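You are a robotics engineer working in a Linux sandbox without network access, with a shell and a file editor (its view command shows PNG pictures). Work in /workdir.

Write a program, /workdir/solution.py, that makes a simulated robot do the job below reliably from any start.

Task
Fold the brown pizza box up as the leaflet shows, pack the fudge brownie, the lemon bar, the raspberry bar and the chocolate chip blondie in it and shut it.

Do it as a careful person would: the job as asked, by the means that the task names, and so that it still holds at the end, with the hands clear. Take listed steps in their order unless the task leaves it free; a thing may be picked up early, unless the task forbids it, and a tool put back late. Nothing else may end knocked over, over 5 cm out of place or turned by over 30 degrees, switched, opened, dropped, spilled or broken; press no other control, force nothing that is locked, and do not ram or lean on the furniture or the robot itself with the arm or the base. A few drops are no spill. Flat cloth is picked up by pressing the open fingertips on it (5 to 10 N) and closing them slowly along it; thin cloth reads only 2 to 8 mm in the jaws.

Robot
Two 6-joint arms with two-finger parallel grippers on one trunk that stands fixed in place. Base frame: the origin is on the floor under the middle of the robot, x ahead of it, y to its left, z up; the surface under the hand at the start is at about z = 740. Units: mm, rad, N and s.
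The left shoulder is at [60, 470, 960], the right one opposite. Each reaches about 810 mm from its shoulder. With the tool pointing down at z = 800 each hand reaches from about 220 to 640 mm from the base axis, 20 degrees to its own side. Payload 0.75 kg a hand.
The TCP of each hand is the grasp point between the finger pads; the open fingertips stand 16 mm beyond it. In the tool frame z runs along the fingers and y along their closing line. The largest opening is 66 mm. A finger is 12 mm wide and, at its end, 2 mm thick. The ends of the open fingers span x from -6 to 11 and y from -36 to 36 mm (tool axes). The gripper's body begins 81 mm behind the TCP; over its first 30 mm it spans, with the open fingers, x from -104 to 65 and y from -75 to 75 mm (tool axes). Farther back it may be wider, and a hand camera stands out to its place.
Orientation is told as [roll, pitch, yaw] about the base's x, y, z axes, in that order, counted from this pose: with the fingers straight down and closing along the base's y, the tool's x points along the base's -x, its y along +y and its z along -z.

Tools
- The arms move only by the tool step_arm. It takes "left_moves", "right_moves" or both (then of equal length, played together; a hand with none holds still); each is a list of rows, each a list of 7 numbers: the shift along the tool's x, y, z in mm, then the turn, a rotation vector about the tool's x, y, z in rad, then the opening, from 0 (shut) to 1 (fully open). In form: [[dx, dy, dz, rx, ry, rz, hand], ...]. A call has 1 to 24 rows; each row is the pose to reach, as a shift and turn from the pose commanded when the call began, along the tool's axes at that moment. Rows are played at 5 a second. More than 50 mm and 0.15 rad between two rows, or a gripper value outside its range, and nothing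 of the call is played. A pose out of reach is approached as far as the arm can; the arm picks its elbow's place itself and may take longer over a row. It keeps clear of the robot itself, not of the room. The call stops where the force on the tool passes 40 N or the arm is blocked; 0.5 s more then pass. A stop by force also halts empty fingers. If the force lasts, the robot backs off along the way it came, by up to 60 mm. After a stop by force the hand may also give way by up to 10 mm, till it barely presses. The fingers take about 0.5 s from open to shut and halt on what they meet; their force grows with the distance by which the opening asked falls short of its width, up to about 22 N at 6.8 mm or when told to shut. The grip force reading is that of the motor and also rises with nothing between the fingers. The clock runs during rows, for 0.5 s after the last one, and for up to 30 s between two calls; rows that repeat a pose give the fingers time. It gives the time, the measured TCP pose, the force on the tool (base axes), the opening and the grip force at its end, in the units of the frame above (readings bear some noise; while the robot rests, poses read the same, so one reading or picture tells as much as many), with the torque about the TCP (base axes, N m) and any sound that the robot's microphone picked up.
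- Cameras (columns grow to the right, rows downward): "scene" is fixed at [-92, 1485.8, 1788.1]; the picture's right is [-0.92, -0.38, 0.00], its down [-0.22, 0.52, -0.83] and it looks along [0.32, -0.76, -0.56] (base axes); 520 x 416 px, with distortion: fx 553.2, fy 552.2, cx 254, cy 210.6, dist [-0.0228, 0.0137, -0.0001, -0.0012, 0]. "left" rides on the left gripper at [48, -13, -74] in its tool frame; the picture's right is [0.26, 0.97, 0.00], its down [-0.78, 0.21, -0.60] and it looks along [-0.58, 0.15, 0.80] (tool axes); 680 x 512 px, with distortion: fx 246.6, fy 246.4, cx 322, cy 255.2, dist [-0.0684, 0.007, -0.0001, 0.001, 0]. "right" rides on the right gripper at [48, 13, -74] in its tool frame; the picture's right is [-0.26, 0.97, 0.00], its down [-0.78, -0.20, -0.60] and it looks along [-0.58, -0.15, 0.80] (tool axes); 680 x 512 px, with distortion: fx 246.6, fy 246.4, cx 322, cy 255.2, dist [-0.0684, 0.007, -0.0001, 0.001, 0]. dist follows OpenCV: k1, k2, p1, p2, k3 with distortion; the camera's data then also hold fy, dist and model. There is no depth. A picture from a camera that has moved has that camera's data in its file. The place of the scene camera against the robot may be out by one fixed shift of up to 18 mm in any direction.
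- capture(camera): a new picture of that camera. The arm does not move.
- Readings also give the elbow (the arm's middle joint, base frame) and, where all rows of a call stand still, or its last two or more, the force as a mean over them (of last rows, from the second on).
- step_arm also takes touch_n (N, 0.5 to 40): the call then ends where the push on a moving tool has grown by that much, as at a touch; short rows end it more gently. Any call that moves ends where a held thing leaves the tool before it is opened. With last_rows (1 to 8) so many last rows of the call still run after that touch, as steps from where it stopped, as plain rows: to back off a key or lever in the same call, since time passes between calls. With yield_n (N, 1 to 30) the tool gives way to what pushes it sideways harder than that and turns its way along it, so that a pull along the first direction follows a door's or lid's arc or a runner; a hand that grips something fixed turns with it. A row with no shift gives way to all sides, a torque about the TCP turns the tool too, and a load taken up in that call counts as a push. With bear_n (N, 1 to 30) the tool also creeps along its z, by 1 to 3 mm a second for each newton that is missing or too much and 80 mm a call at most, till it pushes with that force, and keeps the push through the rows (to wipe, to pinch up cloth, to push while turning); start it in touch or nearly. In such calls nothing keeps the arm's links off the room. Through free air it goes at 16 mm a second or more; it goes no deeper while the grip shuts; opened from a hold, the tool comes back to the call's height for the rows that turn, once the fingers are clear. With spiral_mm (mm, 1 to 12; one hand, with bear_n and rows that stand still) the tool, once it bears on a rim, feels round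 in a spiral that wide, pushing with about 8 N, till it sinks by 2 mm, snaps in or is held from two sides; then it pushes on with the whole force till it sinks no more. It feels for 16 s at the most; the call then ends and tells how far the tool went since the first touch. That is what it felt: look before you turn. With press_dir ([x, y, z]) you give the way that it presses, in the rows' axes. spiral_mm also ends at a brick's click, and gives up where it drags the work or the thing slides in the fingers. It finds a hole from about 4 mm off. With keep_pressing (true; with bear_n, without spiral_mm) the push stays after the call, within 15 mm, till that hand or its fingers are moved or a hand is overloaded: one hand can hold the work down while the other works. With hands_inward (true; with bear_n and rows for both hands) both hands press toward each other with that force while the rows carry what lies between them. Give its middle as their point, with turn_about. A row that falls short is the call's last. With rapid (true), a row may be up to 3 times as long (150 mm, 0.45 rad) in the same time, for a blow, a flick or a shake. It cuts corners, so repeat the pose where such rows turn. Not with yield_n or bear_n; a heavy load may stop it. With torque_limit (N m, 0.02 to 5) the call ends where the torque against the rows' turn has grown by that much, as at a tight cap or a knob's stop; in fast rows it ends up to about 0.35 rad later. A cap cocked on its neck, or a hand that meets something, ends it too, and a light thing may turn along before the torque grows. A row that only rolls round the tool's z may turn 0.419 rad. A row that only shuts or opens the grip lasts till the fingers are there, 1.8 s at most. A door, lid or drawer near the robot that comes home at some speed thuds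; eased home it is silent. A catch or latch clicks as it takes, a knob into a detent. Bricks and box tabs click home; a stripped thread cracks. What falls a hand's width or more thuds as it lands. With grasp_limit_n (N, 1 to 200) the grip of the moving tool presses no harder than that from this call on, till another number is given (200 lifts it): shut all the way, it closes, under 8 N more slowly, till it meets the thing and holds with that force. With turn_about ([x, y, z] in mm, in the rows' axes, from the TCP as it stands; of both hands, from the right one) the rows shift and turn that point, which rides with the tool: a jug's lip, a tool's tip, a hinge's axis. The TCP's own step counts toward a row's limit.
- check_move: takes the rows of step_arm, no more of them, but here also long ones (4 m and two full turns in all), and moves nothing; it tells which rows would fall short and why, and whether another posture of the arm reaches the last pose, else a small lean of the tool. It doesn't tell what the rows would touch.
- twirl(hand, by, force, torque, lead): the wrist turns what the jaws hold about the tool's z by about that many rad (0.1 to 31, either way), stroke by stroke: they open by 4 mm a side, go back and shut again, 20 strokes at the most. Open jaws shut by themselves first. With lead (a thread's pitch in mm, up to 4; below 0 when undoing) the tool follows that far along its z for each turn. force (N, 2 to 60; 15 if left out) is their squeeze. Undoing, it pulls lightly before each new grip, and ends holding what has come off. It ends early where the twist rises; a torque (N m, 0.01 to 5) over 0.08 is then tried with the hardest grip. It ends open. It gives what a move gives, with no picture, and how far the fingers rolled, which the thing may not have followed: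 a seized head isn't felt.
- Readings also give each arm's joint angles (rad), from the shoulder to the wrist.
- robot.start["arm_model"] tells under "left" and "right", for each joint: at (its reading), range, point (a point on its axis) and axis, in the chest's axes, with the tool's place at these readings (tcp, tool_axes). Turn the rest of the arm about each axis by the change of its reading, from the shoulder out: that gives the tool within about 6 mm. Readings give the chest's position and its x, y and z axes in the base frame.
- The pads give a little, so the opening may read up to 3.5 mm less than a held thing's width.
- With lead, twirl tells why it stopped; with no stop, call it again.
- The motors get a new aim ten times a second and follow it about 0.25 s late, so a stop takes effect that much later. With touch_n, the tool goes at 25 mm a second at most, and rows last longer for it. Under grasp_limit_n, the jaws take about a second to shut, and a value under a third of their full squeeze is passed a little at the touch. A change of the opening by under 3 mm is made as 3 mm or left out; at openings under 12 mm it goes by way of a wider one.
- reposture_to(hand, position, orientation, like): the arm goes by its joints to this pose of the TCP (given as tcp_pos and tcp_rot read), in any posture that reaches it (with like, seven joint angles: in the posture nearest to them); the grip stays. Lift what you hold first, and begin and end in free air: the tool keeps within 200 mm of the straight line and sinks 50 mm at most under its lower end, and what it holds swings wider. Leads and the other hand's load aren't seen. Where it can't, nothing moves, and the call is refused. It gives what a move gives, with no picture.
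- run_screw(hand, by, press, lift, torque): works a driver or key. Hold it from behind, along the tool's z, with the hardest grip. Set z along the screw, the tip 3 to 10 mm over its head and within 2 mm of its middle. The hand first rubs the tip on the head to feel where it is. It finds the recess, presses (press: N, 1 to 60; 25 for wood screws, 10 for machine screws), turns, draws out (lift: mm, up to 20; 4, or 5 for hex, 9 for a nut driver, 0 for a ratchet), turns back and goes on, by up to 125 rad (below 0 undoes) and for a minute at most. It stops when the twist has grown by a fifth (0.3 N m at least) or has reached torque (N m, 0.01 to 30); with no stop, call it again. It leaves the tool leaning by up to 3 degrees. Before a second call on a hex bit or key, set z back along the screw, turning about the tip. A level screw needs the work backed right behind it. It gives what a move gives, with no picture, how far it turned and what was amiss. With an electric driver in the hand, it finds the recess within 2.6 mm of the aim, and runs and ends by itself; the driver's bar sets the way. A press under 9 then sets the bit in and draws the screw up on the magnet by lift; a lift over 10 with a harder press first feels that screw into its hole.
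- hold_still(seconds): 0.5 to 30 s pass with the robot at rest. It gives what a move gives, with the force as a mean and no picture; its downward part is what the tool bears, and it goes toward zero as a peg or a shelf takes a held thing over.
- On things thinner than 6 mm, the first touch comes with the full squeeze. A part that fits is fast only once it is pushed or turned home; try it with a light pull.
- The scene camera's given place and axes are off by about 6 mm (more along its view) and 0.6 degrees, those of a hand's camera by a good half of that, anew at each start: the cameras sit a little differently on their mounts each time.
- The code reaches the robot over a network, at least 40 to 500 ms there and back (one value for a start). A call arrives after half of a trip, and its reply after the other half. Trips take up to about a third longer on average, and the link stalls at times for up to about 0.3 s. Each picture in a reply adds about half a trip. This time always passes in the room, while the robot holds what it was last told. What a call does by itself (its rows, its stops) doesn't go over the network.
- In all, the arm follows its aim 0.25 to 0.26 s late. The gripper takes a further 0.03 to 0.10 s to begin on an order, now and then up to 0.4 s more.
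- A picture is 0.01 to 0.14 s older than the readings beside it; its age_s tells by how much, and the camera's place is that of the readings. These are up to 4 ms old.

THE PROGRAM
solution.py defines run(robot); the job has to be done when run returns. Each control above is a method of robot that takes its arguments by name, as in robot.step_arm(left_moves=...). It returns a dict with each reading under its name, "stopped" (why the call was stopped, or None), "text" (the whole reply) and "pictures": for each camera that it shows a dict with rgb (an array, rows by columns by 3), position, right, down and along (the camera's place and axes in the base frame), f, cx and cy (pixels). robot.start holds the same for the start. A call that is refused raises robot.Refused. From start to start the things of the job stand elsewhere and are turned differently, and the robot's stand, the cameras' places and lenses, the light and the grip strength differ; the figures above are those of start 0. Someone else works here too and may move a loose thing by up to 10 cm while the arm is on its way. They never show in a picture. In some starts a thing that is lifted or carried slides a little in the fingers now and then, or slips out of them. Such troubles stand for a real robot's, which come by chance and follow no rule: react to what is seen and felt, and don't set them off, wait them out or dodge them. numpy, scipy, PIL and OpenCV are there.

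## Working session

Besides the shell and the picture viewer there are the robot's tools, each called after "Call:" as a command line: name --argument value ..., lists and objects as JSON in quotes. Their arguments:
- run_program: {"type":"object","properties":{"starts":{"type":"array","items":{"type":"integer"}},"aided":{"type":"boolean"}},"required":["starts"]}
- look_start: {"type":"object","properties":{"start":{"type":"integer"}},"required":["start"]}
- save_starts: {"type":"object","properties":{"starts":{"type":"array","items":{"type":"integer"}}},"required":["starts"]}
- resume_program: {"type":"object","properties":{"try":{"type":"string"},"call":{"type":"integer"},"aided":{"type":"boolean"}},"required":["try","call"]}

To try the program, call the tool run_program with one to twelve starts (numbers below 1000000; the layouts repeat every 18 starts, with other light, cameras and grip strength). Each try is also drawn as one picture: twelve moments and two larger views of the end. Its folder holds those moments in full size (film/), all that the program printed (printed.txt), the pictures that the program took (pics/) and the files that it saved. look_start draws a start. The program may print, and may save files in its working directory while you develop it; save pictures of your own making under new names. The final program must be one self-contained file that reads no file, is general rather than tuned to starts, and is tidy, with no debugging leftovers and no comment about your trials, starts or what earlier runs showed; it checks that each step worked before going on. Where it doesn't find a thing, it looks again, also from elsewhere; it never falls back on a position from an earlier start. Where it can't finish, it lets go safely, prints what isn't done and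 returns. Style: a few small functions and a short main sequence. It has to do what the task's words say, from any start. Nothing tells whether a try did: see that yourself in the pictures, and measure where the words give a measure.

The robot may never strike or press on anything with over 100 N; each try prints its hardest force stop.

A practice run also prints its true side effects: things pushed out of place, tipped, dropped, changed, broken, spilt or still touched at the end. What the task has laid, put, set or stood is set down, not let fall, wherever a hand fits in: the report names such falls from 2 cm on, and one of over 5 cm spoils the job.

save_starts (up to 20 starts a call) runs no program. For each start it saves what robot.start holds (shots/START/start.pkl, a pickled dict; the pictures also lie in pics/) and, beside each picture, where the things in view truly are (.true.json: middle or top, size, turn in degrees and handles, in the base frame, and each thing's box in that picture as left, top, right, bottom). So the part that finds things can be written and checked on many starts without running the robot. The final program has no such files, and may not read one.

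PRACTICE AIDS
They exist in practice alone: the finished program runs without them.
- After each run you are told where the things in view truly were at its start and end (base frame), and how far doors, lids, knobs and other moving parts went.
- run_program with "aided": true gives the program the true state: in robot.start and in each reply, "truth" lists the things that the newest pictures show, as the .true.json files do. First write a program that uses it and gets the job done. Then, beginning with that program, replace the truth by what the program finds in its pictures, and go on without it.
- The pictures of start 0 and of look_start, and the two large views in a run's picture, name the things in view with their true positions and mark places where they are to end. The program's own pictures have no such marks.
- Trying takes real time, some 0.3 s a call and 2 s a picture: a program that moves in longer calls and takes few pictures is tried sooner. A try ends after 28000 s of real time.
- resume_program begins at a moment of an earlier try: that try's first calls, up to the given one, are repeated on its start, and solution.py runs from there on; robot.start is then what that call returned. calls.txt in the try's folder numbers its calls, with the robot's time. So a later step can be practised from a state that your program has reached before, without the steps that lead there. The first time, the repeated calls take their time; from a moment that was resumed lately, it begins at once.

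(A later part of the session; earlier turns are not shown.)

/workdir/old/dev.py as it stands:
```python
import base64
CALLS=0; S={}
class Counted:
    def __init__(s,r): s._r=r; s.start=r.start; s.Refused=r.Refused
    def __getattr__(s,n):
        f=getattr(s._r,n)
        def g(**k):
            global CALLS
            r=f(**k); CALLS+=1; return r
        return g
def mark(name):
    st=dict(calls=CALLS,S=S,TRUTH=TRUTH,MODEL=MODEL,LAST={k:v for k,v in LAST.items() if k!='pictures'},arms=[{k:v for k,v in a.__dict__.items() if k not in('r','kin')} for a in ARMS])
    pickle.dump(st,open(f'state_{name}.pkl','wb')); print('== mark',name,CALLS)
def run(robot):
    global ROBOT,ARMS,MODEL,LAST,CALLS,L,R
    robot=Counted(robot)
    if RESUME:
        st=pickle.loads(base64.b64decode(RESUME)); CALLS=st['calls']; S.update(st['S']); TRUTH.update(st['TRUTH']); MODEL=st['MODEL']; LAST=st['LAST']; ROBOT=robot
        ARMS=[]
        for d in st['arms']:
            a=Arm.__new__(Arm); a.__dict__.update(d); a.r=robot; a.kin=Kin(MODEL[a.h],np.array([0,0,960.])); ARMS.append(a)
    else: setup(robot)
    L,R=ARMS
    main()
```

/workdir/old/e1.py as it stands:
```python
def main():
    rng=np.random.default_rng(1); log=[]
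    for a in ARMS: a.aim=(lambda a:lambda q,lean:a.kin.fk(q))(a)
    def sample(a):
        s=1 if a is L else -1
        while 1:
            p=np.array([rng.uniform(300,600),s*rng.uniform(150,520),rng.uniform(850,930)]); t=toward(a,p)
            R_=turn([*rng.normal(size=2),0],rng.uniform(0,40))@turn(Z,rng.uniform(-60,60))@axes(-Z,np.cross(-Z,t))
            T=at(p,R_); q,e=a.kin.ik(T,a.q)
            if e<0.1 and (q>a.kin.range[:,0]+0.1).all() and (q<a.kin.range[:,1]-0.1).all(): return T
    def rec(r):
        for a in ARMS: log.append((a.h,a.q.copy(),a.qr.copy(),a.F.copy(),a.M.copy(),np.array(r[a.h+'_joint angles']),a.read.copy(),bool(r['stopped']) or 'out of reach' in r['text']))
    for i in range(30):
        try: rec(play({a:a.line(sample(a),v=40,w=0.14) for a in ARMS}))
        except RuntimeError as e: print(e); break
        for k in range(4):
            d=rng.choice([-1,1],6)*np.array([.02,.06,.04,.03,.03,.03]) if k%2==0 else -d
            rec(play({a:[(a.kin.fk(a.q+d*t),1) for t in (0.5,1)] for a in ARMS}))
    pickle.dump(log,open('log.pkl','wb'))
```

```bash
cd /workdir; cat src/hands.py
```

```text
# ---------------------------------------------------------------- what the hands do to card
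SIDES = {-1: 'left', 1: 'right'}


class Jaws:
    """Poses for jaws that close across a line on the box: x outward from the line, z up from the table."""

    def __init__(self, arm, box, point, out):
        self.frame = box.base @ pose(point, np.c_[out, np.cross(Z, out), Z])
        self.out, self.along = self.frame[:3, 0], self.frame[:3, 1]
        self.flip = -1 if cos(heading(self.along) - arm.away(self.frame[:3, 3])) > 0 else 1

    def tip(self, gap):
        """The outer fingertip in the tool's frame; the inner one for a gap below 0."""
        return np.array([0, self.flip * gap / 2, TIP])

    def outer(self, x, z, tilt=0, gap=0):
        """The outer fingertip at (x, z), the hand leaning inward by tilt."""
        return self.frame @ at([x, 0, z], turn(-Y, tilt) @ axes(-Z, self.flip * X), self.tip(gap))

    def inner(self, x, z, tilt, gap):
        return self.outer(x, z, tilt, -gap)

    def inner_x(self, T, gap):
        return xf(inv(self.frame) @ T, self.tip(-gap))[0]


def steps(start, end, count):
    return np.linspace(start, end, count + 1)[1:]


def watch(right, box):
    """Put the right hand where it sees the box from the front, out of the left hand's way."""
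    middle = np.r_[np.clip(box.base[:2, 3], (380, 130), (460, 280)), TABLE]
    right.travel(at(middle + (-60, -340, 230), leaning(42, 80, 15)))
    right.go(right.T, 66, grasp_limit_n=200)


def look(arm, box, point, out, height=115):
    """Find the box from above a point of it, and again from higher up if need be. Gives the jaws' poses there."""
    for lift in (0, 90, 170):
        T = arm.drawn_in(Jaws(arm, box, point, out).outer(10, height + lift))
        if not arm.joints_for([on_way for on_way, _ in arm.line(T)]):
            arm.rise(max(T[2, 3] + 50 - arm.T[2, 3], 0), step=40)
            arm.travel(arm.drawn_in(pose(50 * Z) @ T))
        arm.go(T, 66, step=40, grasp_limit_n=200)
        views = [a.view() for a in (arm, arm.other) if a.gap > 60]
        before = box.base[:3, 3]
        if box.locate(views):
            compare(box, views)  #D
            if norm(box.base[:3, 3] - before) < 50:
                return Jaws(arm, box, point, out)
        else: compare(box, views, 'LOST')  #D
    raise Trouble('the box is not where it can be seen')


def land(arm, jaws, x, gap, weight, nudge=0):
    """Set the outer fingertip on the table at x and lean till the inner one bears too. Gives that tilt and height."""
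    tilt = -4.
    arm.go(jaws.outer(x + nudge, 90, tilt, gap), gap)
    arm.travel(arm.T)
    arm.go(jaws.outer(x + nudge, 8, tilt, gap), step=14)
    if nudge:
        arm.follow(arm.line(jaws.outer(x + nudge, 2, tilt, gap), step=3))
        arm.go(jaws.outer(x, 1.5, tilt, gap), step=3)
    arm.go(jaws.outer(x, -1, tilt, gap), step=4)
    for share in (0.6, 1, 1):
        arm.press([(jaws.outer(x, -0.5, tilt, gap), gap)] * 2, -share * weight * Z, jaws.tip(20))
    while tilt < -1.5 and arm.moment @ jaws.along < 0.004 * arm.force[2]:
        tilt += 0.3
        arm.press([(jaws.outer(x, -0.5, tilt, gap), gap)] * 2, -weight * Z)
    return tilt, -0.5 - gap * sin(tilt)


def drag(arm, box, spot):
    """Slide the blank to a spot with both fingertips pressed on its floor."""
    jaws = look(arm, box, [0, 35, CARD], -Y)
    land(arm, jaws, 33, 66, 14)
    way = np.r_[(spot - box.base)[:2, 3], 0]
    path = arm.line(pose(way + 6 * unit(way)) @ arm.T, step=8)
    for first in range(0, len(path), 6):
        arm.press(path[first:first + 6], -14 * Z + 5.6 * unit(way))
    box.base = pose(way) @ box.base
    let_up(arm)


def let_up(arm):
    arm.load(-3 * Z)
    arm.go(arm.T, rest=1)
    arm.rise()


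def take_wall(arm, box, sx, spot=None):
    """Grip a side wall, which sets it upright, and slide the box by it to a spot."""
    jaws = look(arm, box, [sx * 91.4, 35, 0], sx * X)
    arm.go(jaws.outer(4, 75), 50)
    arm.travel(arm.T)
    arm.go(jaws.outer(4, 24), step=12)
    arm.go(jaws.outer(-2, 24, 5), 0, rest=6, grasp_limit_n=8)
    arm.go(arm.T, rest=4, grasp_limit_n=16)
    if spot is not None:
        goal = spot @ inv(box.base) @ arm.T
        arm.follow([(between(arm.T, goal, t), 0) for t in steps(0, 1, 2 * len(arm.line(goal)))])
        box.base = spot
    trace(arm, 'wall')  #D
    arm.go(arm.T, 30, rest=1)
    arm.rise(70)
    box.expect(SIDES[sx], 88, 5)


def plan_move(arm, box, touches, shove):
    """Where to slide the box for these touches: (bother left, bother saved, spot, wall to take it by or 0)."""
    plans = []
    for sx in [sx for sx, side in SIDES.items() if box[side] > 65] or [0]:
        grip = (arm, (sx * 91.4, 35, 24), -Z)
        spot, left, saved = box.room.best_spot(box, touches + [grip], shove, sx != 0)
        plans.append((left + arm.strain(box.point(*grip[1])[None], -Z[None])[0], saved, spot, sx))
    return min(plans, key=lambda plan: plan[0])


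def make_room(arm, box, touches, shove=pose()):
    """Slide the box to where these touches are in easy reach and nothing is in the way."""
    for _ in range(4):
        left, saved, spot, sx = plan_move(arm, box, touches, shove)
        if saved >= 1.5: print(f'   plan {left:.1f} {saved:.1f}', spot[:2, 3], round(heading(spot[:3, 0])), sx)  #D
        if saved < 1.5:
            break
        take_wall(arm, box, sx, spot) if sx else drag(arm, box, spot)
        look(arm, box, [sx * 91.4, 35, 0], sx * X if sx else -Y)
    box.spot = box.base


def pry(arm, jaws, tilt, z, angle, end, least):
    """Pinch a low panel between its edge and the pinned inner fingertip and tip it up.

    The blank is pushed along a little as the hand leans, which keeps the edge on the outer finger.
    Gives the inner fingertip's place, the tilt, and whether the panel has folded between the jaws.
    """
    def pinch():
        arm.press([(arm.T, max(least, arm.gap - 18))] * 5, -26 * Z, grasp_limit_n=6)
        for _ in range(2):
            rock(tilt + 0.35, 4)

    def rock(to, rows, squeeze=14):
        nonlocal tilt
        x = jaws.inner_x(arm.T, arm.gap)
        keys = steps((x, tilt), (x - 0.3 * max(to - tilt, 0) - (squeeze > 0 > tilt), to), rows)
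        path = [(jaws.inner(u, z, a, arm.gap), max(least, arm.gap - squeeze)) for u, a in keys]
        arm.press(path, -26 * Z - squeeze / 4 * jaws.out, jaws.tip(-60), grasp_limit_n=7.5)
        tilt = to

    if angle < 3:  # Lifted a hair, the edge stays up by a millimetre, and the finger gets a deeper hold.
        level, wide = tilt, arm.gap
        pinch()
        rock(level + 2.3, 3)
        arm.press([(arm.T, min(wide + 3, 66))] * 4, -26 * Z)
        rock(level - 0.2, 3, 0)
    pinch()
    width = arm.gap
    stiff = [(a, 1) for a in np.arange(9, 20, 1.5)] if angle < 6 else [(15, 5)]
    for to, rows in [(2.5, 4), (7.5, 4), *stiff, (24, 6), (36, 9), (end, 7)]:
        rock(to, rows)
        if to in (7.5, 24, end) or arm.gap < width - 11: trace(arm, f'a{tilt:.0f}')  #D
        if arm.gap < width - 11:
            break
    return jaws.inner_x(arm.T, arm.gap), tilt, arm.gap < width - 11 and angle + tilt > 29


def stroke(arm, box, jaws, width, angle, peak, wait, apex=None):
    """Bend a panel once toward `peak` degrees, the inner fingertip pinning the card inside its crease."""
    reach = apex or width * cos(angle) + CARD / 2 * sin(angle)
    pin = min(63 - reach, 8 if apex else width - 3 if angle > 12 else 12)
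    gap, rest = min(66, reach + pin + 4), 180 - peak
    end = 35 if pin > 45 else 40 if pin > 30 else 38 if apex and angle > 15 else 46
    if peak > 90 + end:
        least = (pin * sin(rest) + CARD / 2 * (1 - cos(rest))) / sin(end + rest)
    else:
        least = (pin - width * cos(rest)) * cos(end) + width * sin(rest) * sin(end) + 1
    tilt, z = land(arm, jaws, reach - 4 if apex else gap - pin, gap, 26 if angle < 40 else 18, 12 if apex else 0)
    x = first = jaws.inner_x(arm.T, gap)
    folded = angle > 40
    if not folded:
        x, tilt, folded = pry(arm, jaws, tilt, z, angle, end, least)

    def lean(to, count, weight, **options):
        path = [(jaws.inner(x, z, a, g), g) for a, g in steps((tilt, arm.gap), to, count)]
        arm.press(path, -weight * Z, jaws.tip(-60), **options)
        if to[0] == end: trace(arm, f'f{to[0]:.0f}')  #D
        return to[0]

    if folded:
        half = max(tilt, 0.8 * end), 0.75 * arm.gap + 0.25 * least
        for key in (half, *steps(half, (end, least), 2)):
            tilt = lean(key, 6, 20, grasp_limit_n=14)
        arm.robot.hold_still(seconds=wait)
    arm.force_trim = 0
    lean((25 if folded else min(tilt, 36), 66), 9 if folded else 3, 10)
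    slid = min(x - first + gap - reach - pin, 0) * jaws.out
    back = np.r_[(box.spot - box.base)[:2, 3], 0] - slid
    back *= 50 / max(norm(back), 50)
    if norm(back) > 8:
        arm.press(arm.line(pose(back) @ arm.T, step=7), -12 * Z + 5 * unit(back), jaws.tip(-60))
        slid = slid + back
    box.base = pose(slid) @ box.base
    if apex and angle > 15:
        arm.load(-3 * Z)
        arm.go(arm.T, rest=1)
        arm.load()
        arm.go(arm.T @ pose(-100 * Z), step=10)
    else:
        let_up(arm)


def front_reach(box):
    """How far the front wall's top stands out from its crease."""
    return 53.2 * cos(box['front']) + max(0, 6.6 * cos(box['front'] + box['top'])) + CARD / 2


def crease_needs(arm, point, out, width):
    """The touches of a stroke, and how it shoves the box along."""
    leans = [(arm, point - 20 * out + CARD * Z, sin(tilt) * out - cos(tilt) * Z) for tilt in (29, 46)]
    return [(arm, point + (width + 4) * out, -Z), *leans], pose(-20 * out)


def crease(arm, box, name, width, goal, peak):
    """Work a crease till its panel stays up at the goal by itself, or near it after further strokes."""
    k = BLANK.names.index(name)
    point, out = np.r_[BLANK.outlines[k][:2].mean(0), 0], np.cross(Z, BLANK.axis[k])
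    for tries in range(16):
        if not tries or norm((box.base - box.spot)[:3, 3]) > 40:
            make_room(arm, box, *crease_needs(arm, point, out, width))
        jaws = look(arm, box, point, out)
        angle = box[name] + (box['top'] if name == 'inner' else 0)
        if name == 'front' and box['inner'] + box['top'] < 62:
            raise Trouble('the inner wall has come unfolded')
        if angle > goal:
            return
        if norm((box.base - box.spot)[:3, 3]) > 40:
            continue
        apex = front_reach(box) if name == 'front' else None
        wait = 0.5 if name == 'flap' or angle < 40 and peak > 150 else 25
        stroke(arm, box, jaws, width, angle, peak, wait, apex)
        goal -= 4 * (angle > 60)
        box.expect(name, 55, 30)
        if name in ('inner', 'front'):
            box.expect('top', 4, 1)
        for other, spread in (('inner', 28), ('left', 8), ('right', 8)) if name == 'front' else ():
            box.expect(other, spread=spread)
        for ear in (' front ear', ' back ear') if name in SIDES.values() and angle > 40 else ():
            box.expect(name + ear, -12, 15)
    raise Trouble(f'the {name} crease does not stay folded')


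def fold_sides(left, right, box):
    """Fold up both side walls, first the one that is easier to get at."""
    def bother(sx):
        return plan_move(left, box, *crease_needs(left, sx * 91.4 * X, sx * X, 53))[0]

    for sx in sorted(SIDES, key=bother):
        crease(left, box, SIDES[sx], 53, 84, 162)


def fold_ear(arm, box, sx, sy):
    """Pin the floor with one fingertip in a corner and sweep the ear round with the other.

    A back ear has to stay well in, or the back wall would jam under it.
    """
    name = SIDES[sx] + (' front ear' if sy < 0 else ' back ear')
    pin = np.array([sx * 76.4, sy * 62.3, CARD])
    for tries in range(6):
        make_room(arm, box, [(arm, pin, -Z), (arm, (sx * 110, sy * 120, CARD), -Z)], at(pin, turn(Z, 7 * sx * sy), pin))
        look(arm, box, [sx * 60, sy * 80, 0], sy * Y, 130)
        if box[name] > (62 if sy < 0 else 82 - tries):
            return
        flip = Jaws(arm, box, pin, sy * Y).flip

        def held(swing, gap, z=-0.5):
            out = np.array([-sx * cos(swing), -sy * sin(swing), 0])
            return box.base @ at(pin + z * Z, turn(np.cross(out, Z), 5) @ axes(-Z, flip * out), (0, -flip * gap / 2, TIP))

        def sweep(keys):
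            for start, end in zip(keys, keys[1:]):
                arm.press([(held(*key), key[1]) for key in steps(start, end, 5)], -16 * Z, (0, -20 * flip, TIP))
                if end[0] in (-85, -46, -120): trace(arm, f'e{-end[0]}')  #D

        arm.travel(held(-146, 66, 90))
        arm.go(held(-146, 66, 8), step=14)
        arm.go(held(-146, 66, -1), step=4)
        for _ in range(2):
            arm.press([(held(-146, 66), 66)] * 2, -16 * Z, (0, -20 * flip, TIP))
        sweep([(-146, 66), (-128, 66), (-110, 60), (-85, 45), (-65, 28), (-46, 15), (-35, 3.5)])
        trace(arm, 'in')  #D
        arm.robot.hold_still(seconds=30)
        sweep([(-35, arm.gap + 3), (-48, 20), (-62, 30), (-85, 46), (-120, 60)])
        arm.rise(80)
        box.expect(name, 70, 30)
        box.expect(name.split()[0], 76)
    raise Trouble(f'the {name} does not stay folded')


def fold_ears(left, right, box):
    for sy in (-1, 1):
        for sx in SIDES:
            fold_ear(left, box, sx, sy)
```

```bash
cd /workdir; cat src/bars.py src/job.py src/room.py
```

```text
# ---------------------------------------------------------------- the bars
# The colour of each one's top against the table's: log(red / green), log(green / blue), log(green).
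BARS = {'fudge brownie': (0.33, 0.15, -1.15), 'lemon bar': (0.08, 0.84, 0),
        'raspberry bar': (0.98, -0.11, -1.3), 'chocolate chip blondie': (0.23, 0.51, -0.25)}
# The same for card and for the table, each in light and in shade.
GROUNDS = [(0.18, 0.29, -0.35), (0.22, 0.31, -1.2), (0, 0, 0), (0, 0, -1.2)]
SLOTS = [(36, -38), (-36, -38), (36, 39), (-36, 39)]
BAR_TOP, BAR_GRIP = TABLE + 22.5, TABLE + 7


def cells(low, high, size, z):
    return np.mgrid[low[0]:high[0]:size, low[1]:high[1]:size, z:z + 1].T[0].swapaxes(0, 1)


def tints(views, grid, blur):
    logs = np.log(cv2.medianBlur((from_above(views, grid, 16).clip(0, 1.27) * 200).astype(np.uint8), blur) / 200 + 0.04)
    return np.dstack([-np.diff(logs), logs[..., 1]])


def fit_rectangle(like, grid, yaws):
    """Where a bar's top fits a map of likeness best: (share that fits, middle, heading of its long side)."""
    like, size = like.astype(np.float32), grid[1, 0, 0] - grid[0, 0, 0]
    around, fits = cells((-48, -48), (48.1, 48.1), size, 0), []
    for yaw in yaws:
        outside = (abs(around @ turn(Z, yaw))[..., :2] - (32, 21)).max(2)
        top = np.clip(0.5 - outside / size, 0, 1)
        ring = (1 - top) * (outside < 6)
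        score = cv2.filter2D(like, -1, top / top.sum() - 0.7 * ring / ring.sum(), borderType=cv2.BORDER_CONSTANT)
        fits.append((score.max(), grid.reshape(-1, 3)[score.argmax()], yaw))
    return max(fits, key=lambda fit: fit[0])


def find_bar(views, name, low, high):
    """A bar's middle and the heading of its long side, between two corners; None if it is not seen there."""
    grid = cells(low, high, 2, BAR_TOP)
    apart = norm((tints(views, grid, 5)[:, :, None] - np.array([*BARS.values(), *GROUNDS])) * (1, 1, 0.2), axis=3)
    like = (apart.argmin(2) == list(BARS).index(name)) & (apart.min(2) < 0.33)
    share, middle, yaw = fit_rectangle(like, grid, range(0, 180, 10))
    rough = share  #D
    if share < 0.55:
        print('rough', name, round(share, 2), middle)  #D
        return None
    grid = cells(middle - 60, middle + 61, 1, BAR_TOP)
    tint = tints(views, grid, 7)
    colour = np.median(tint[48:73, 48:73], (0, 1))
    like = np.exp(-(((tint - colour) / (0.06 + 0.12 * colour[0], 0.06 + 0.1 * abs(colour[1]), 0.25)) ** 2).sum(2) ** 2 / 4)
    share, middle, yaw = fit_rectangle(like, grid, yaw + np.arange(-12, 13, 1.5))
    bar_seen(name, middle, yaw, rough, share)  #D
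    return (middle, yaw) if share > 0.42 else None


def overlook(left, right, box, relay, round_):
    """Pictures from above of the box and of the table beside it, from other places in each round."""
    shift, views = 40 * np.array([sin(140 * round_), cos(140 * round_), 0]), []
    for arm, place in ((right, (500, -140, 1000)), (right, (440, -330, 1000)), (left, relay + (-30, 20, 220)), (left, box.point(-20, 20, 270))):
        arm.travel(arm.drawn_in(at(place + shift, leaning(32, arm.away(place + shift), 160))))
        arm.go(arm.T, 66, grasp_limit_n=200)
        views.append(arm.view())
    if not box.locate(views[2:]):
        look(left, box, [0, 0, 0], -Y, 240)
    else: compare(box, views)  #D
    return views


def gripping(middle, toward, tilt, height=0):
    return at([*middle[:2], BAR_GRIP + 11 * sin(tilt) + height], leaning(tilt, toward))


def best_grip(arm, middle, yaw, tilts):
    """The easiest way to take a bar across its short side: (strain, heading, tilt)."""
    toward = yaw if cos(yaw - arm.away(middle)) > 0 else yaw + 180
    strains = [arm.strain(np.r_[middle[:2], TABLE + 20][None], leaning(tilt, toward)[None, :, 2])[0] + tilt / 200 for tilt in tilts]
    return min(strains), toward, tilts[np.argmin(strains)]


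def pick(arm, name, middle, toward, tilt):
    """Take a bar, looking again from close by, and closing little by little so as not to dent it. Tells whether it is held."""
    arm.travel(gripping(middle, toward, tilt, 40) @ pose(-85 * Z))
    for _ in range(3):
        arm.go(gripping(middle, toward, tilt) @ pose(-95 * Z), 66, step=30)
        found = find_bar([arm.view()], name, middle - 90, middle + 90)
        if not found or norm((found[0] - middle)[:2]) > 30:
            return False
        shift, middle, toward = norm((found[0] - middle)[:2]), found[0], toward + (found[1] - toward + 90) % 180 - 90
        if shift < 8:
            break
    arm.go(gripping(middle, toward, tilt) @ pose(-30 * Z), 64)
    arm.go(gripping(middle, toward, tilt), step=6)
    arm.go(arm.T, 47, grasp_limit_n=200)
    for gap in np.arange(40.4, 36, -0.8):
        arm.go(arm.T, gap + 3.2, rest=1)
        arm.go(arm.T, gap, rest=3)
        arm.go(arm.T, rest=1)
        trace(arm, f'grip{arm.gap:.1f}/{arm.squeeze:.1f}')  #D
        if arm.squeeze > 1.1:
            return True
    release(arm)
    return False


def release(arm):
    arm.go(arm.T, min(max(arm.gap + 12, 52), 66), rest=2)
    arm.go(arm.T @ pose(-100 * Z), step=14)


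def carry(arm, goal, height):
    """Carry the held bar at this height over a goal and set it down there, unless it slips out on the way."""
    if not arm.joints_for([pose(height * Z) @ between(arm.T, goal, t) for t in np.linspace(0, 1, 9)] + [goal]):
        release(arm)
        raise Trouble(f'the {arm.hand} hand cannot carry the bar that far')
    for T, step in ((pose(height * Z) @ arm.T, 10), (pose(height * Z) @ goal, 18), (pose(6 * Z) @ goal, 10), (goal, 3)):
        stopped = arm.go(T, step=step)['stopped']
        if step == 3 or stopped: trace(arm, 'carry')  #D
        if stopped:
            break
    release(arm)


def best_relay(left, right, spots, free, tilt):
    """Of spots with so much room round them, the best for passing a bar from the right hand to the left: (middle, heading)."""
    bother = ((56 - free).clip(0) / 5) ** 2 + left.strain(spots + 20 * Z, -Z[None]) + spots[:, 1] / 200
    bother += ((325 - spots[:, 0]).clip(0) / 15) ** 2
    totals = {toward: bother + right.strain(spots + 20 * Z, leaning(tilt, toward)[None, :, 2]) for toward in (20, 40, 60, 80)}
    toward = min(totals, key=lambda toward: totals[toward].min())
    print('   spot', spots[totals[toward].argmin()], toward, round(totals[toward].min(), 1))  #D
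    return spots[totals[toward].argmin()], toward


def bare_spots(views, box):
    """Spots on the table before the box, and how much bare room each one has now."""
    grid = cells((box.room.edge, -200), (600, 260), 2, TABLE + 2)
    tint = tints(views, grid, 3)
    bare = (abs(tint[..., :2]).max(2) < 0.15) & (tint[..., 2] > -1.2)
    bare &= tint[..., 2] > cv2.morphologyEx(tint[..., 2], cv2.MORPH_CLOSE, square(7)) - 0.2
    free = 2 * cv2.distanceTransform(np.pad(bare, 1).astype(np.uint8), cv2.DIST_L2, 5)[1:-1:4, 1:-1:4].ravel()
    spots = grid[::4, ::4].reshape(-1, 3)
    return spots, np.minimum(free, (abs(xf(inv(box.base), spots))[:, :2] - 112).max(1))


def is_packed(box, middle, yaw):
    """Whether a bar lies on the floor clear of where the wings and the flap come down."""
    corners = middle + np.array([(32, 21, 0), (32, -21, 0), (-32, 21, 0), (-32, -21, 0)]) @ turn(Z, yaw).T
    return abs(xf(inv(box.base), corners)[:, :2] - 2 * Y[:2]).max() < 80


def pass_over(views, left, right, box, name, place):
    """Bring a bar within the left hand's reach. Gives its new place, or None if it was not held."""
    strain, toward, tilt = best_grip(right, *place, (20, 26, 32, 38))
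    print('   R grip', name, round(strain, 1), toward, tilt)  #D
    place_there, resting = best_relay(left, right, *bare_spots(views, box), tilt), right.T
    held = pick(right, name, place[0], toward, tilt)
    if held:
        carry(right, gripping(*place_there, tilt, 0), 32)
    right.rise(60)
    right.travel(resting)
    return place_there if held else None


def put_in(left, box, name, place, slot):
    _, toward, tilt = best_grip(left, *place, (0, 8, 15))
    if pick(left, name, place[0], toward, tilt):
        carry(left, gripping(box.point(*slot, 0), box.yaw - 90, tilt, -1.5), 62)
    left.rise(60)


def pack_bars(left, right, box):
    """Bring the bars into the box one by one, going each time by what is seen."""
    def strain(place):
        return best_grip(left, *place, (0, 8, 15))[0]

    spots = box.room.CELLS[::2, ::2].reshape(-1, 3)
    relay, _ = best_relay(left, right, spots, np.minimum(box.room.clearance(spots), spots[:, 0] - box.room.edge) - 6, 26)
    box.room.keep_free(relay, 66)
    make_room(left, box, [(left, (*slot, 10), -Z) for slot in SLOTS])
    box.spread[:] = 0.2
    for round_ in range(20):
        views = overlook(left, right, box, relay, round_)
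        places = {name: find_bar(views, name, (box.room.edge - 30, -420), (780, 420)) for name in BARS}
        seen = {name: place for name, place in places.items() if place}
        loose = [name for name in seen if not is_packed(box, *seen[name])]
        if len(seen) == len(BARS) and not loose:
            return
        if loose and (len(seen) == len(BARS) or round_ % 3 == 2):
            name = min(loose, key=lambda name: strain(seen[name]))
            others = [place[0] for other, place in seen.items() if other != name]
            slot = max(SLOTS, key=lambda slot: min([norm(box.point(*slot, 22) - other) for other in others] + [68]))
            place = seen[name] if strain(seen[name]) < 3 else pass_over(views, left, right, box, name, seen[name])
            if place:
                put_in(left, box, name, place, slot)
        if round_ > 9: raise Trouble('rounds')  #D
    raise Trouble('not all the bars are in the box')


# ---------------------------------------------------------------- the job
def find_box(left, right, box):
    box.room = Room(survey((left, right), box), box)
    gauge(box)  #D
    watch(right, box)


JOB = [('find the box', find_box), ('fold up the sides', fold_sides), ('turn in the ears', fold_ears),
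       ('crease the front', crease_front), ('lock the front wall', lock_front),
       ('fold in the wings and the flap', fold_lid_flaps), ('raise the back wall', raise_lid),
       ('pack the bars', pack_bars), ('shut the lid', close_box)]


def stand_clear(left, right, box):
    """Let go, and take both hands up and away from the box."""
    for arm in (left, right):
        arm.q = arm.q_read
        with suppress(Trouble, arm.robot.Refused):
            arm.load()
            arm.go(arm.T, 66, rest=2, grasp_limit_n=200)
            arm.rise(max(TABLE + 280 - arm.T[2, 3], 0))
    with suppress(Trouble, right.robot.Refused):
        watch(right, box)


def attempt(step, left, right, box):
    """Do a step, and start it afresh if it goes wrong. Tells whether it is done."""
    for _ in range(3):
        try:
            step(left, right, box)
            mark(step.__name__)  #D
            return True
        except (Trouble, left.robot.Refused) as trouble:
            flush()  #D
            print(f'Trouble: {trouble}.')
            stand_clear(left, right, box)
            if S.setdefault('troubles', []).append(1) or len(S['troubles']) >= PATIENCE: break  #D
    return False


def run(robot):
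    left, right, box = Arm(robot, 'left'), Arm(robot, 'right'), Box()
    left.other, right.other = right, left
    for done, (_, step) in enumerate(JOB):
        if not attempt(step, left, right, box):
            print('Not done:', ', '.join(name for name, _ in JOB[done:]))
            return
    print('The box is folded, packed and shut.')
# ---------------------------------------------------------------- room to work in
def from_above(views, points, bias=4):
    """The colours of points (rows, columns, 3), mostly from the pictures that look straight down on them."""
    total, colour = 1e-15, 0
    for view in views:
        pixels, rays = view.pixels(points), unit(points - view.T[:3, 3])
        weight = (rays[..., 2:] ** bias) * ((view.read(view.clear, pixels) > 0.99) & (rays @ view.T[:3, 2] > 0.3))[..., None]
        total = total + weight
        colour = colour + weight * np.stack([view.read(view.rgb[..., k], pixels) for k in range(3)], -1)
    return (colour / total).astype(np.float32)


def square(size):
    return np.ones((size, size), np.uint8)


def spread(spots, points, shift=1):
    return np.einsum('sij,nj->sni', spots[:, :3, :3], points) + shift * spots[:, None, :3, 3]


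class Room:
    """The table's front edge, and how far each place is from the things that stand about."""

    CELLS = np.mgrid[100:800:4, -500:900:4, TABLE:TABLE + 1].T[0].swapaxes(0, 1)

    def __init__(self, views, box):
        colour = from_above(views, self.CELLS)
        green = colour[..., 1]
        bare = (colour.min(2) > 0.8 * colour.max(2)) & (green > 0.72)
        bare &= green > 0.9 * cv2.morphologyEx(green, cv2.MORPH_CLOSE, square(5))
        card = BLANK.flat_panel(xf(inv(box.base), self.CELLS).reshape(-1, 3)).reshape(bare.shape) >= 0
        card = cv2.dilate(card.astype(np.uint8), square(5)) > 0
        x = self.CELLS[..., 0]
        ahead = ~card & (abs(self.CELLS[..., 1] - 200) < 400)
        self.edge = x[np.argmax((bare & ahead).sum(1) > 0.7 * ahead.sum(1)), 0]
        taken = (~bare & ~card & (x > self.edge + 24)).astype(np.uint8)
        _, label, stats, _ = cv2.connectedComponentsWithStats(taken)
        taken = cv2.morphologyEx(taken * (stats[label, cv2.CC_STAT_AREA] > 8), cv2.MORPH_CLOSE, square(9))
        taken |= np.maximum.accumulate(taken * (x > 500))
        self.gaps = 4 * (cv2.distanceTransform(1 - taken, cv2.DIST_L2, 5) - cv2.distanceTransform(taken, cv2.DIST_L2, 5))

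    def clearance(self, points):
        cells = (points[..., :2] - self.CELLS[0, 0, :2]) / 4
        return map_coordinates(self.gaps, [cells[..., 0], cells[..., 1]], order=1, mode='nearest')

    def keep_free(self, point, radius):
        self.gaps = np.minimum(self.gaps, norm((self.CELLS - point)[..., :2], axis=2) - radius)

    def crowding(self, box, spots, shove=pose()):
        """How badly the card, lying at each spot and shoved along, crowds the things around it."""
        card = placed(BLANK.frames(np.eye(4), box.angles), BLANK.owner, BLANK.point)[BLANK.crease < 0][::3]
        card = card[card[:, 2] < 70]
        return (14 - self.clearance(spread(spots, np.r_[card, xf(shove, card)])).min(1)).clip(0) ** 2 / 64

    def best_spot(self, box, touches, shove, turning):
        """The best spot near the box for touches (arm, tip, pointing), and how much bother it has and saves."""
        yaws = np.arange(-30, 31, 5) if turning else []
        spots = np.array([box.base] + [on_table(x, y, yaw) for x in range(320, 541, 10) for y in range(60, 341, 10)
                                       for yaw in [box.yaw, *yaws]])
        bother = self.crowding(box, spots, shove)
        bother += norm((spots - box.base) @ np.transpose([(0, -200, 0, 1), (0, 350, 0, 1)]), axis=1).mean(1) / 150
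        for arm, tip, pointing in touches:
            tips = spread(spots, [tip])[:, 0]
            bother += arm.strain(tips, spread(spots, [pointing], 0)[:, 0])
            if tip[2] < 1:
                bother += (np.maximum(22 - self.clearance(tips), self.edge + 20 - tips[:, 0]).clip(0) / 5) ** 2
        for k in bother.argsort()[:60]:
            way = self.crowding(box, np.array([between(box.base, spots[k], t) for t in np.linspace(0, 1, 6)]))
            bother[k] += way.max() - max(way[0], way[-1])
        return spots[bother.argmin()], bother.min(), bother[0] - bother.min()
```

```bash
cd /workdir; cat src/arm.py src/dev.py src/e1.py
```

```text
# ---------------------------------------------------------------- the arms
JOINTS = [0, 1, 3, 4, 5, 6]
# Likely size of an arm's errors: base (6), joint zeros (6), link lengths (15), camera mount (6).
ARM_ERROR = np.r_[[3.8] * 3, [0.33] * 3, 0.45, 0.35, 0.25, 1.5, 1.6, 1.9, [0.4] * 15, [2.8] * 3, [0.25] * 3]


class Chain:
    """An arm's kinematics, with given errors."""

    def __init__(self, model, chest, error=np.zeros(33)):
        base = pose(chest) @ nudged(error[:6])
        shifts = np.cumsum(np.r_[0, 0, 0, error[12:27]].reshape(6, 3), 0)
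        self.axis = unit(np.array(model['axis'])[JOINTS]) @ base[:3, :3].T
        self.point = xf(base, np.array(model['point'])[JOINTS] + shifts)
        self.zero = np.array(model['at'])[JOINTS] - np.radians(error[6:12])
        self.limits = np.array(model['range'])[JOINTS].T
        self.home = base @ pose(model['tcp'] + shifts[-1], nearest_rotation(np.array(model['tool_axes']).T))
        self.camera_error = nudged(error[27:])

    def links(self, q):
        """The tool's pose, and each joint's axis with a point on it."""
        turns = Rot.from_rotvec(self.axis * (q - self.zero)[:, None]).as_matrix()
        R, t, lines = np.eye(3), np.zeros(3), []
        for axis, point, turned in zip(self.axis, self.point, turns):
            lines.append((R @ axis, R @ point + t))
            t, R = t + R @ (point - turned @ point), R @ turned
        return (pose(t, R) @ self.home, *np.swapaxes(lines, 0, 1))

    def tool(self, q):
        return self.links(q)[0]

    def torques(self, q, force, point):
        """Joint torques (N m) to hold the arm up, and to exert a force at a point of the tool."""
        T, axis, on = self.links(q)
        masses = [(on[2], 2), (on[4], 5), (xf(T, -120 * Z), 6)]
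        weight = sum((axis * np.cross(p - on, -9.81 * Z)).sum(1) * (np.arange(6) < n) for p, n in masses)
        return weight / 1000, (axis * np.cross(xf(T, point) - on, force)).sum(1) / 1000

    def solve(self, T, q):
        """The joint angles for a pose, starting from q; None if it is out of reach."""
        for _ in range(40):
            now, axis, on = self.links(q)
            miss = np.r_[T[:3, 3] - now[:3, 3], 200 * rotvec(T[:3, :3] @ now[:3, :3].T)]
            if norm(miss) < 0.02:
                break
            J = np.c_[np.cross(axis, now[:3, 3] - on), 200 * axis].T
            step = np.linalg.solve(J.T @ J + 4 * np.eye(6), J.T @ miss)
            q = np.clip(q + step * min(1, 0.4 / abs(step).max()), *self.limits)
        return q if norm(miss) < 0.5 else None


class Arm:
    """Moves one hand to true poses, leading the command by what friction, weight and load take."""

    def __init__(self, robot, hand):
        self.robot, self.hand, self.other, self.clicks = robot, hand, None, 0
        self.model = robot.start['arm_model'][hand], robot.start['chest position']
        self.told = self.true = Chain(*self.model)
        self.mount = inv(self.told.home) @ camera_pose(robot.start['pictures'][hand])
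        self.note(robot.start)
        self.q, self.lean, self.opening = self.q_read, np.zeros(6), self.gap
        self.force_asked, self.force_point, self.force_trim, self.height_trim = np.zeros(3), np.zeros(3), 0, 0
        self.command = self.aim()

    def note(self, reply):
        def read(name):
            return np.array(reply[f'{self.hand}_{name}'])

        self.reading = pose(read('tcp_pos'), Rot.from_euler('xyz', read('tcp_rot')).as_matrix() @ DOWN)
        joints = read('joint angles')[JOINTS]
        solved = self.told.solve(self.reading, joints)
        self.q_read = joints if solved is None else solved
        self.force, self.moment = read('contact_force'), read('moment')
        self.gap, self.squeeze = float(read('finger_gap')), float(read('grasp_force'))
        self.clicks += reply.get('text', '').count('click')

    @property
    def T(self):
        return self.true.tool(self.q)

    def away(self, point):
        """The heading from the shoulder to a point."""
        return heading(point - self.true.point[1])

    def strain(self, tips, pointing):
        """How awkward it is to have the fingertips there: too far out, too near in, or the wrist too straight."""
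        wrist = tips - 216 * pointing - self.true.point[1]
        out = norm(wrist[:, :2], axis=1)
        slope = np.arctan2(wrist[:, 2], out) - np.arccos(np.minimum(norm(wrist, axis=1) / 606, 1))
        forearm = np.c_[wrist[:, :2] * (np.cos(slope) / out)[:, None], np.sin(slope)]
        bend = np.degrees(np.arccos(np.clip((forearm * pointing).sum(1), -1, 1)))
        far = np.hypot(out - 302, wrist[:, 2] - 47) - 268
        near = np.maximum(310 - norm((tips - self.true.point[1])[:, :2], axis=1), 280 - tips[:, 0])
        near = np.maximum(near, 270 - tips[:, 0] + 216 * pointing[:, 0] * (pointing[:, 2] > -0.6))
        return (np.array([far / 8, near / 10, (26 - bend) / 5]).clip(0) ** 2).sum(0)

    def aim(self, pushing=True):
        weight, load = self.told.torques(self.q, self.force_asked * pushing, self.force_point)
        friction = [3, 7.7, 5, 3.3, 4.5, 3.5] + abs(weight - load) * [0, 1.1, 0.7, 0, 0, 0]
        lead = [0, -2.2, -0.6, 0, 0, 0] - weight * [0, 2, 1.1, 10, 5.7, 0] + load * [5, 5.6, 3, 11, 7, 30]
        return pose(self.height_trim * pushing * Z) @ self.told.tool(self.q + (lead + self.lean * friction) / 1000)

    def halt(self):
        """Take it that the robot now holds the hand where it is, with no push."""
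        self.q, self.lean = self.q_read, np.zeros(6)
        self.command = self.aim(pushing=False)

    def line(self, T, opening=None, step=20):
        """A straight path from where the hand is, as (pose, opening in mm) for each row."""
        start, opening = self.T, self.opening if opening is None else opening
        move = offset(inv(start) @ T)
        rows = int(max(norm(move[:3]) / step, norm(move[3:]) / 7)) + 1
        return [(between(start, T, (i + 1) / rows), opening) for i in range(rows)]

    def joints_for(self, poses):
        """The joint angles for poses in a row; None if one is out of reach."""
        joints = [self.q]
        for T in poses:
            joints.append(self.true.solve(T, joints[-1]))
            if joints[-1] is None:
                return None
        return joints[1:]

    def commands(self, path):
        joints, commands, last = self.joints_for([T for T, _ in path]), [], self.command
        if not joints:
            raise Trouble(f'the {self.hand} hand cannot reach {path[-1][0][:3, 3].round()}')
        for q, (_, opening) in zip(joints, path):
            self.lean, self.q, self.opening = np.clip(self.lean + (q - self.q) / 0.002, -1, 1), q, opening
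            aim = self.aim()
            move = offset(inv(last) @ aim)
            rows = int(max(norm(move[:3]) / 48, norm(move[3:]) / 8.3)) + 1
            commands += [(between(last, aim, (i + 1) / rows), opening) for i in range(rows)]
            last = aim
        return commands

    def rows(self, commands):
        moves = [(inv(self.command) @ T, opening) for T, opening in commands]
        self.command = commands[-1][0]
        return [np.r_[T[:3, 3], rotvec(T[:3, :3]), np.clip(opening / 66, 0, 1)].tolist() for T, opening in moves]

    def follow(self, path, **options):
        return play({self: path}, **options)

    def go(self, T, opening=None, step=20, rest=0, **options):
        path = self.line(T, opening, step)
        return self.follow(path + path[-1:] * rest, **options)

    def load(self, force=(0, 0, 0), point=(0, 0, TIP)):
        """From the next move on, exert this force at this point of the tool."""
        self.force_asked, self.force_point = np.array(force, float), point
        self.force_trim *= any(force)
        self.height_trim *= any(force)

    def trim_height(self):
        """From the next move on, make up for the height by which the hand was off in the last one."""
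        off = xf(self.T, self.force_point)[2] - xf(self.true.tool(self.q_read), self.force_point)[2]
        self.height_trim = np.clip(self.height_trim + 0.6 * off, -14, 14)

    def press(self, path, force, point=(0, 0, TIP), **options):
        """Follow a path while pushing; the downward push is trimmed by what is felt."""
        self.load(force + self.force_trim * Z, point)
        reply = self.follow(path, **options)
        if not reply['stopped']:
            self.force_trim += np.clip(0.7 * (force[2] + self.force[2]), -5, 5)
        return reply

    def posture(self, T):
        """The joint angles with the least twisted wrist for a pose; None if it is out of reach."""
        swing = np.radians(self.away(T[:3, 3])) * self.true.axis[0, 2]
        seeds = [np.array([swing, 0.5, 1, roll, bend, -roll]) for roll in (0, -1.2, 1.2) for bend in (0.8, -0.6)]
        found = [q for q in (self.true.solve(T, seed) for seed in [self.q] + seeds) if q is not None]
        return min(found, key=lambda q: abs(q[3]) + abs(q[5]) + 0.1 * abs(q - self.q).sum(), default=None)

    def travel(self, T, tries=3):
        """Go by the joints through free air; this also puts the robot's aim in step with ours."""
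        q, before = self.posture(T), (self.lean, self.q, self.command)
        if q is None or not tries:
            raise Trouble(f'the {self.hand} hand cannot reach {T[:3, 3].round()}')
        self.load()
        self.lean, self.q = np.clip(self.lean + (q - self.q) / 0.002, -1, 1), q
        self.command = self.aim()
        angles = Rot.from_matrix(self.command[:3, :3] @ DOWN).as_euler('xyz')
        try:
            take_in([self], self.robot.reposture_to(hand=self.hand, position=self.command[:3, 3].tolist(),
                                                    orientation=angles.tolist(), like=np.insert(q, 2, 0).tolist()))
        except self.robot.Refused:
            print('   refused travel', self.hand, T[:3, 3])  #D
            self.lean, self.q, self.command = before
            self.rise(35)
            self.travel(T, tries - 1)

    def drawn_in(self, T):
        """The pose, shifted level toward the shoulder if it is too far out for its height."""
        wrist = xf(T, -200 * Z) - self.true.point[1]
        spare = np.sqrt(592 ** 2 - wrist[2] ** 2) / norm(wrist[:2]) - 1
        return pose(min(spare, 0) * wrist * (1, 1, 0)) @ T

    def rise(self, height=75, opening=None, step=14):
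        self.load()
        self.go(self.drawn_in(pose(height * Z) @ self.T), opening, step)

    def view(self):
        """A picture from this hand, placed by the arm's true kinematics."""
        view = View(self.robot.capture(camera=self.hand)['pictures'][self.hand], self.hand)
        told = pose(self.reading[:3, 3], view.T[:3, :3] @ self.mount[:3, :3].T)
        q = self.told.solve(told, self.q_read)
        view.q = self.q_read if q is None else q
        view.T = self.camera(self.true, view.q)
        return view

    def camera(self, chain, q):
        return chain.tool(q) @ self.mount @ chain.camera_error


def take_in(moved, reply):
    """Note a reply's readings; a stop leaves both arms aiming at where they are."""
    for arm in (moved[0], moved[0].other):
        arm.note(reply)
        if reply['stopped'] or f'{arm.hand} hand out of reach' in reply['text']:
            meant = arm.q
            arm.halt()
            arm.q = arm.q if arm in moved else meant
    extras(reply)  #D


def play(paths, **options):
    """Play the arms' paths together, up to a stop."""
    commands = {arm: arm.commands(path) for arm, path in paths.items()}
    count = max(map(len, commands.values()))
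    for first in range(0, count, 24):
        rows = {f'{arm.hand}_moves': arm.rows((list_ + list_[-1:] * count)[first:min(first + 24, count)])
                for arm, list_ in commands.items()}
        reply = next(iter(paths)).robot.step_arm(**rows, **options)
        take_in(list(paths), reply)
        if reply['stopped']:
            break
    return reply


import pickle, base64, time
np.set_printoptions(precision=1, suppress=True, linewidth=220)
import builtins
LOG = open('log.txt', 'w')
def print(*a): builtins.print(*a, file=LOG, flush=True)
TRUTH = {}; CALLS = 0; S = {}; CLOCK = [0]; TR = []; OUT = []
TN = {'front wall': 'front', 'wall top': 'top', 'inner wall': 'inner', 'back wall': 'back', 'lid': 'lid', 'lid flap': 'flap', 'left side': 'left', 'right side': 'right'}
class Counted:
    def __init__(s, r): s._r = r; s.start = r.start; s.Refused = r.Refused
    def __getattr__(s, n):
        f = getattr(s._r, n)
        def g(**k):
            global CALLS
            r = f(**k); CALLS += 1; CLOCK[0] = r.get('time_s', CLOCK[0])
            for t in r.get('truth', []):
                m = t['name'].replace('brown pizza box', '').strip() or 'box'; TRUTH[TN.get(m, m.replace('lid wing', 'wing'))] = t
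            return r
        return g
def short(n): return ''.join(w[0] for w in n.split()) if ' ' in n else n[:2]
def extras(r):
    e = [l for l in r['text'].split('\n') if not l.startswith(('left_', 'right_', 'time_s', 'chest', 'left joints', 'right joints', 'stops so far', 'hardest press')) and l]
    if e: flush(); print('   !', CALLS, str(e).replace('the commanded pose is now the measured one', '').replace('(the readings are from after the stop)', '').replace('approached as far as the arm can', '')[:200])
    if 'out of reach' in r['text']:
        OUT.append(1)
        if len(OUT) > 12: raise Trouble('too many out of reach')
def tangles(): return {n: t['now'] for n, t in TRUTH.items() if 'now' in t}
def flush():
    if TR: print('    ', ' '.join(TR)); TR.clear()
def trace(arm, tag):
    a = tangles(); old = S.get('ta', {}); S['ta'] = a
    b = TRUTH.get('box'); p = np.r_[b['centre'][:2], b['yaw'], b['tilt']] if b else np.zeros(4); o = S.get('tp', p); S['tp'] = p
    if norm(p - o) > 3: tag += '<' + ','.join(f'{v:.0f}' for v in p - o) + '>'
    TR.append(f"{tag}[g{arm.gap:.0f} F{arm.force[2]:.0f} " + ','.join(f'{short(n)}{v:.0f}' for n, v in a.items() if abs(v - old.get(n, 0)) > 1.5) + ']')
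def compare(box, views, tag=''):
    flush(); b = TRUTH.get('box'); a = tangles(); S['ta'] = a
    if b: S['tp'] = np.r_[b['centre'][:2], b['yaw'], b['tilt']]
    S['looks'] = S.get('looks', 0) + 1
    pickle.dump(dict(calls=CALLS, T=[(v.camera, v.T) for v in views], before=getattr(box, 'before', None), after=(box.base, box.angles, box.spread), truth=(b, a), gauge=S.get('gauge')), open(f'look_{CALLS:04d}.pkl', 'wb'))
    err = ''
    if b:
        G = S.get('gauge', np.eye(4)) @ box.base; err = f"err {G[:2, 3] - b['centre'][:2]} {heading(G[:3, 0]) - b['yaw']:.1f}" + (f" TILT{b['tilt']}" if b['tilt'] else '')
    print(f'{CALLS} {CLOCK[0]:.0f}s {tag}', box.base[:2, 3].round().astype(int), f'{box.yaw:.0f} sh{box.share:.2f}{box.alt}', err,
          ' '.join(f"{short(n)}{v:.0f}" + (f'({a[n]:.0f})' if n in a and abs(a[n] - v) > 2.5 else '') for n, v in zip(BLANK.names, box.angles) if (abs(v) > 2 or abs(a.get(n, 0)) > 2) and (box.spread[BLANK.names.index(n)] > 0.3 or abs(a.get(n, v) - v) > 4)))
def gauge(box):
    b = TRUTH.get('box')
    if b: S['gauge'] = on_table(*b['centre'][:2], b['yaw']) @ inv(box.base); print('gauge', offset(inv(box.base) @ S['gauge'] @ box.base))
def mark(name):
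    flush()
    st = dict(calls=CALLS, S=S, TRUTH=TRUTH, box={**box.__dict__, 'room': box.room and box.room.__dict__}, arms=[{k: (v.__dict__ if isinstance(v, Chain) else v) for k, v in a.__dict__.items() if k not in ('robot', 'other')} for a in (L, R)])
    pickle.dump(st, open(f'state_{name}.pkl', 'wb')); print('== mark', name, CALLS, f'{CLOCK[0]:.0f}s')
def run(robot):
    global CALLS, L, R, box
    robot = Counted(robot); box = Box()
    if RESUME:
        st = pickle.loads(base64.b64decode(RESUME)); CALLS = st['calls']; S.update(st['S']); TRUTH.update(st['TRUTH']); box.__dict__.update(st['box']); A = []
        if box.room: d = box.room; box.room = Room.__new__(Room); box.room.__dict__.update(d)
        for d in st['arms']:
            a = Arm.__new__(Arm); a.clicks = a.height_trim = 0; a.__dict__.update(d); a.robot = robot; A.append(a)
            for k in ('told', 'true'): c = Chain.__new__(Chain); c.__dict__.update(d[k]); setattr(a, k, c)
        L, R = A
    else: L, R = Arm(robot, 'left'), Arm(robot, 'right')
    L.other, R.other = R, L
    try: main()
    except Trouble as t: flush(); print('TROUBLE', t)
    flush()
def bar_seen(name, middle, yaw, rough, share):
    t = TRUTH.get(name); G = S.get('gauge', np.eye(4)); p = xf(G, middle)
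    TR.append(f"{name.split()[-2][:3]}({middle[0]:.0f},{middle[1]:.0f},{yaw:.0f} {rough:.2f}/{share:.2f}" + (f" e{p[0] - t['centre'][0]:.0f},{p[1] - t['centre'][1]:.0f},{(yaw - t['yaw']) % 180 - 90:.0f} z{t['centre'][2]:.0f})" if t else ')'))
PATIENCE = 2
def main():
    for name, step in JOB:
        if not attempt(step, L, R, box): return
```

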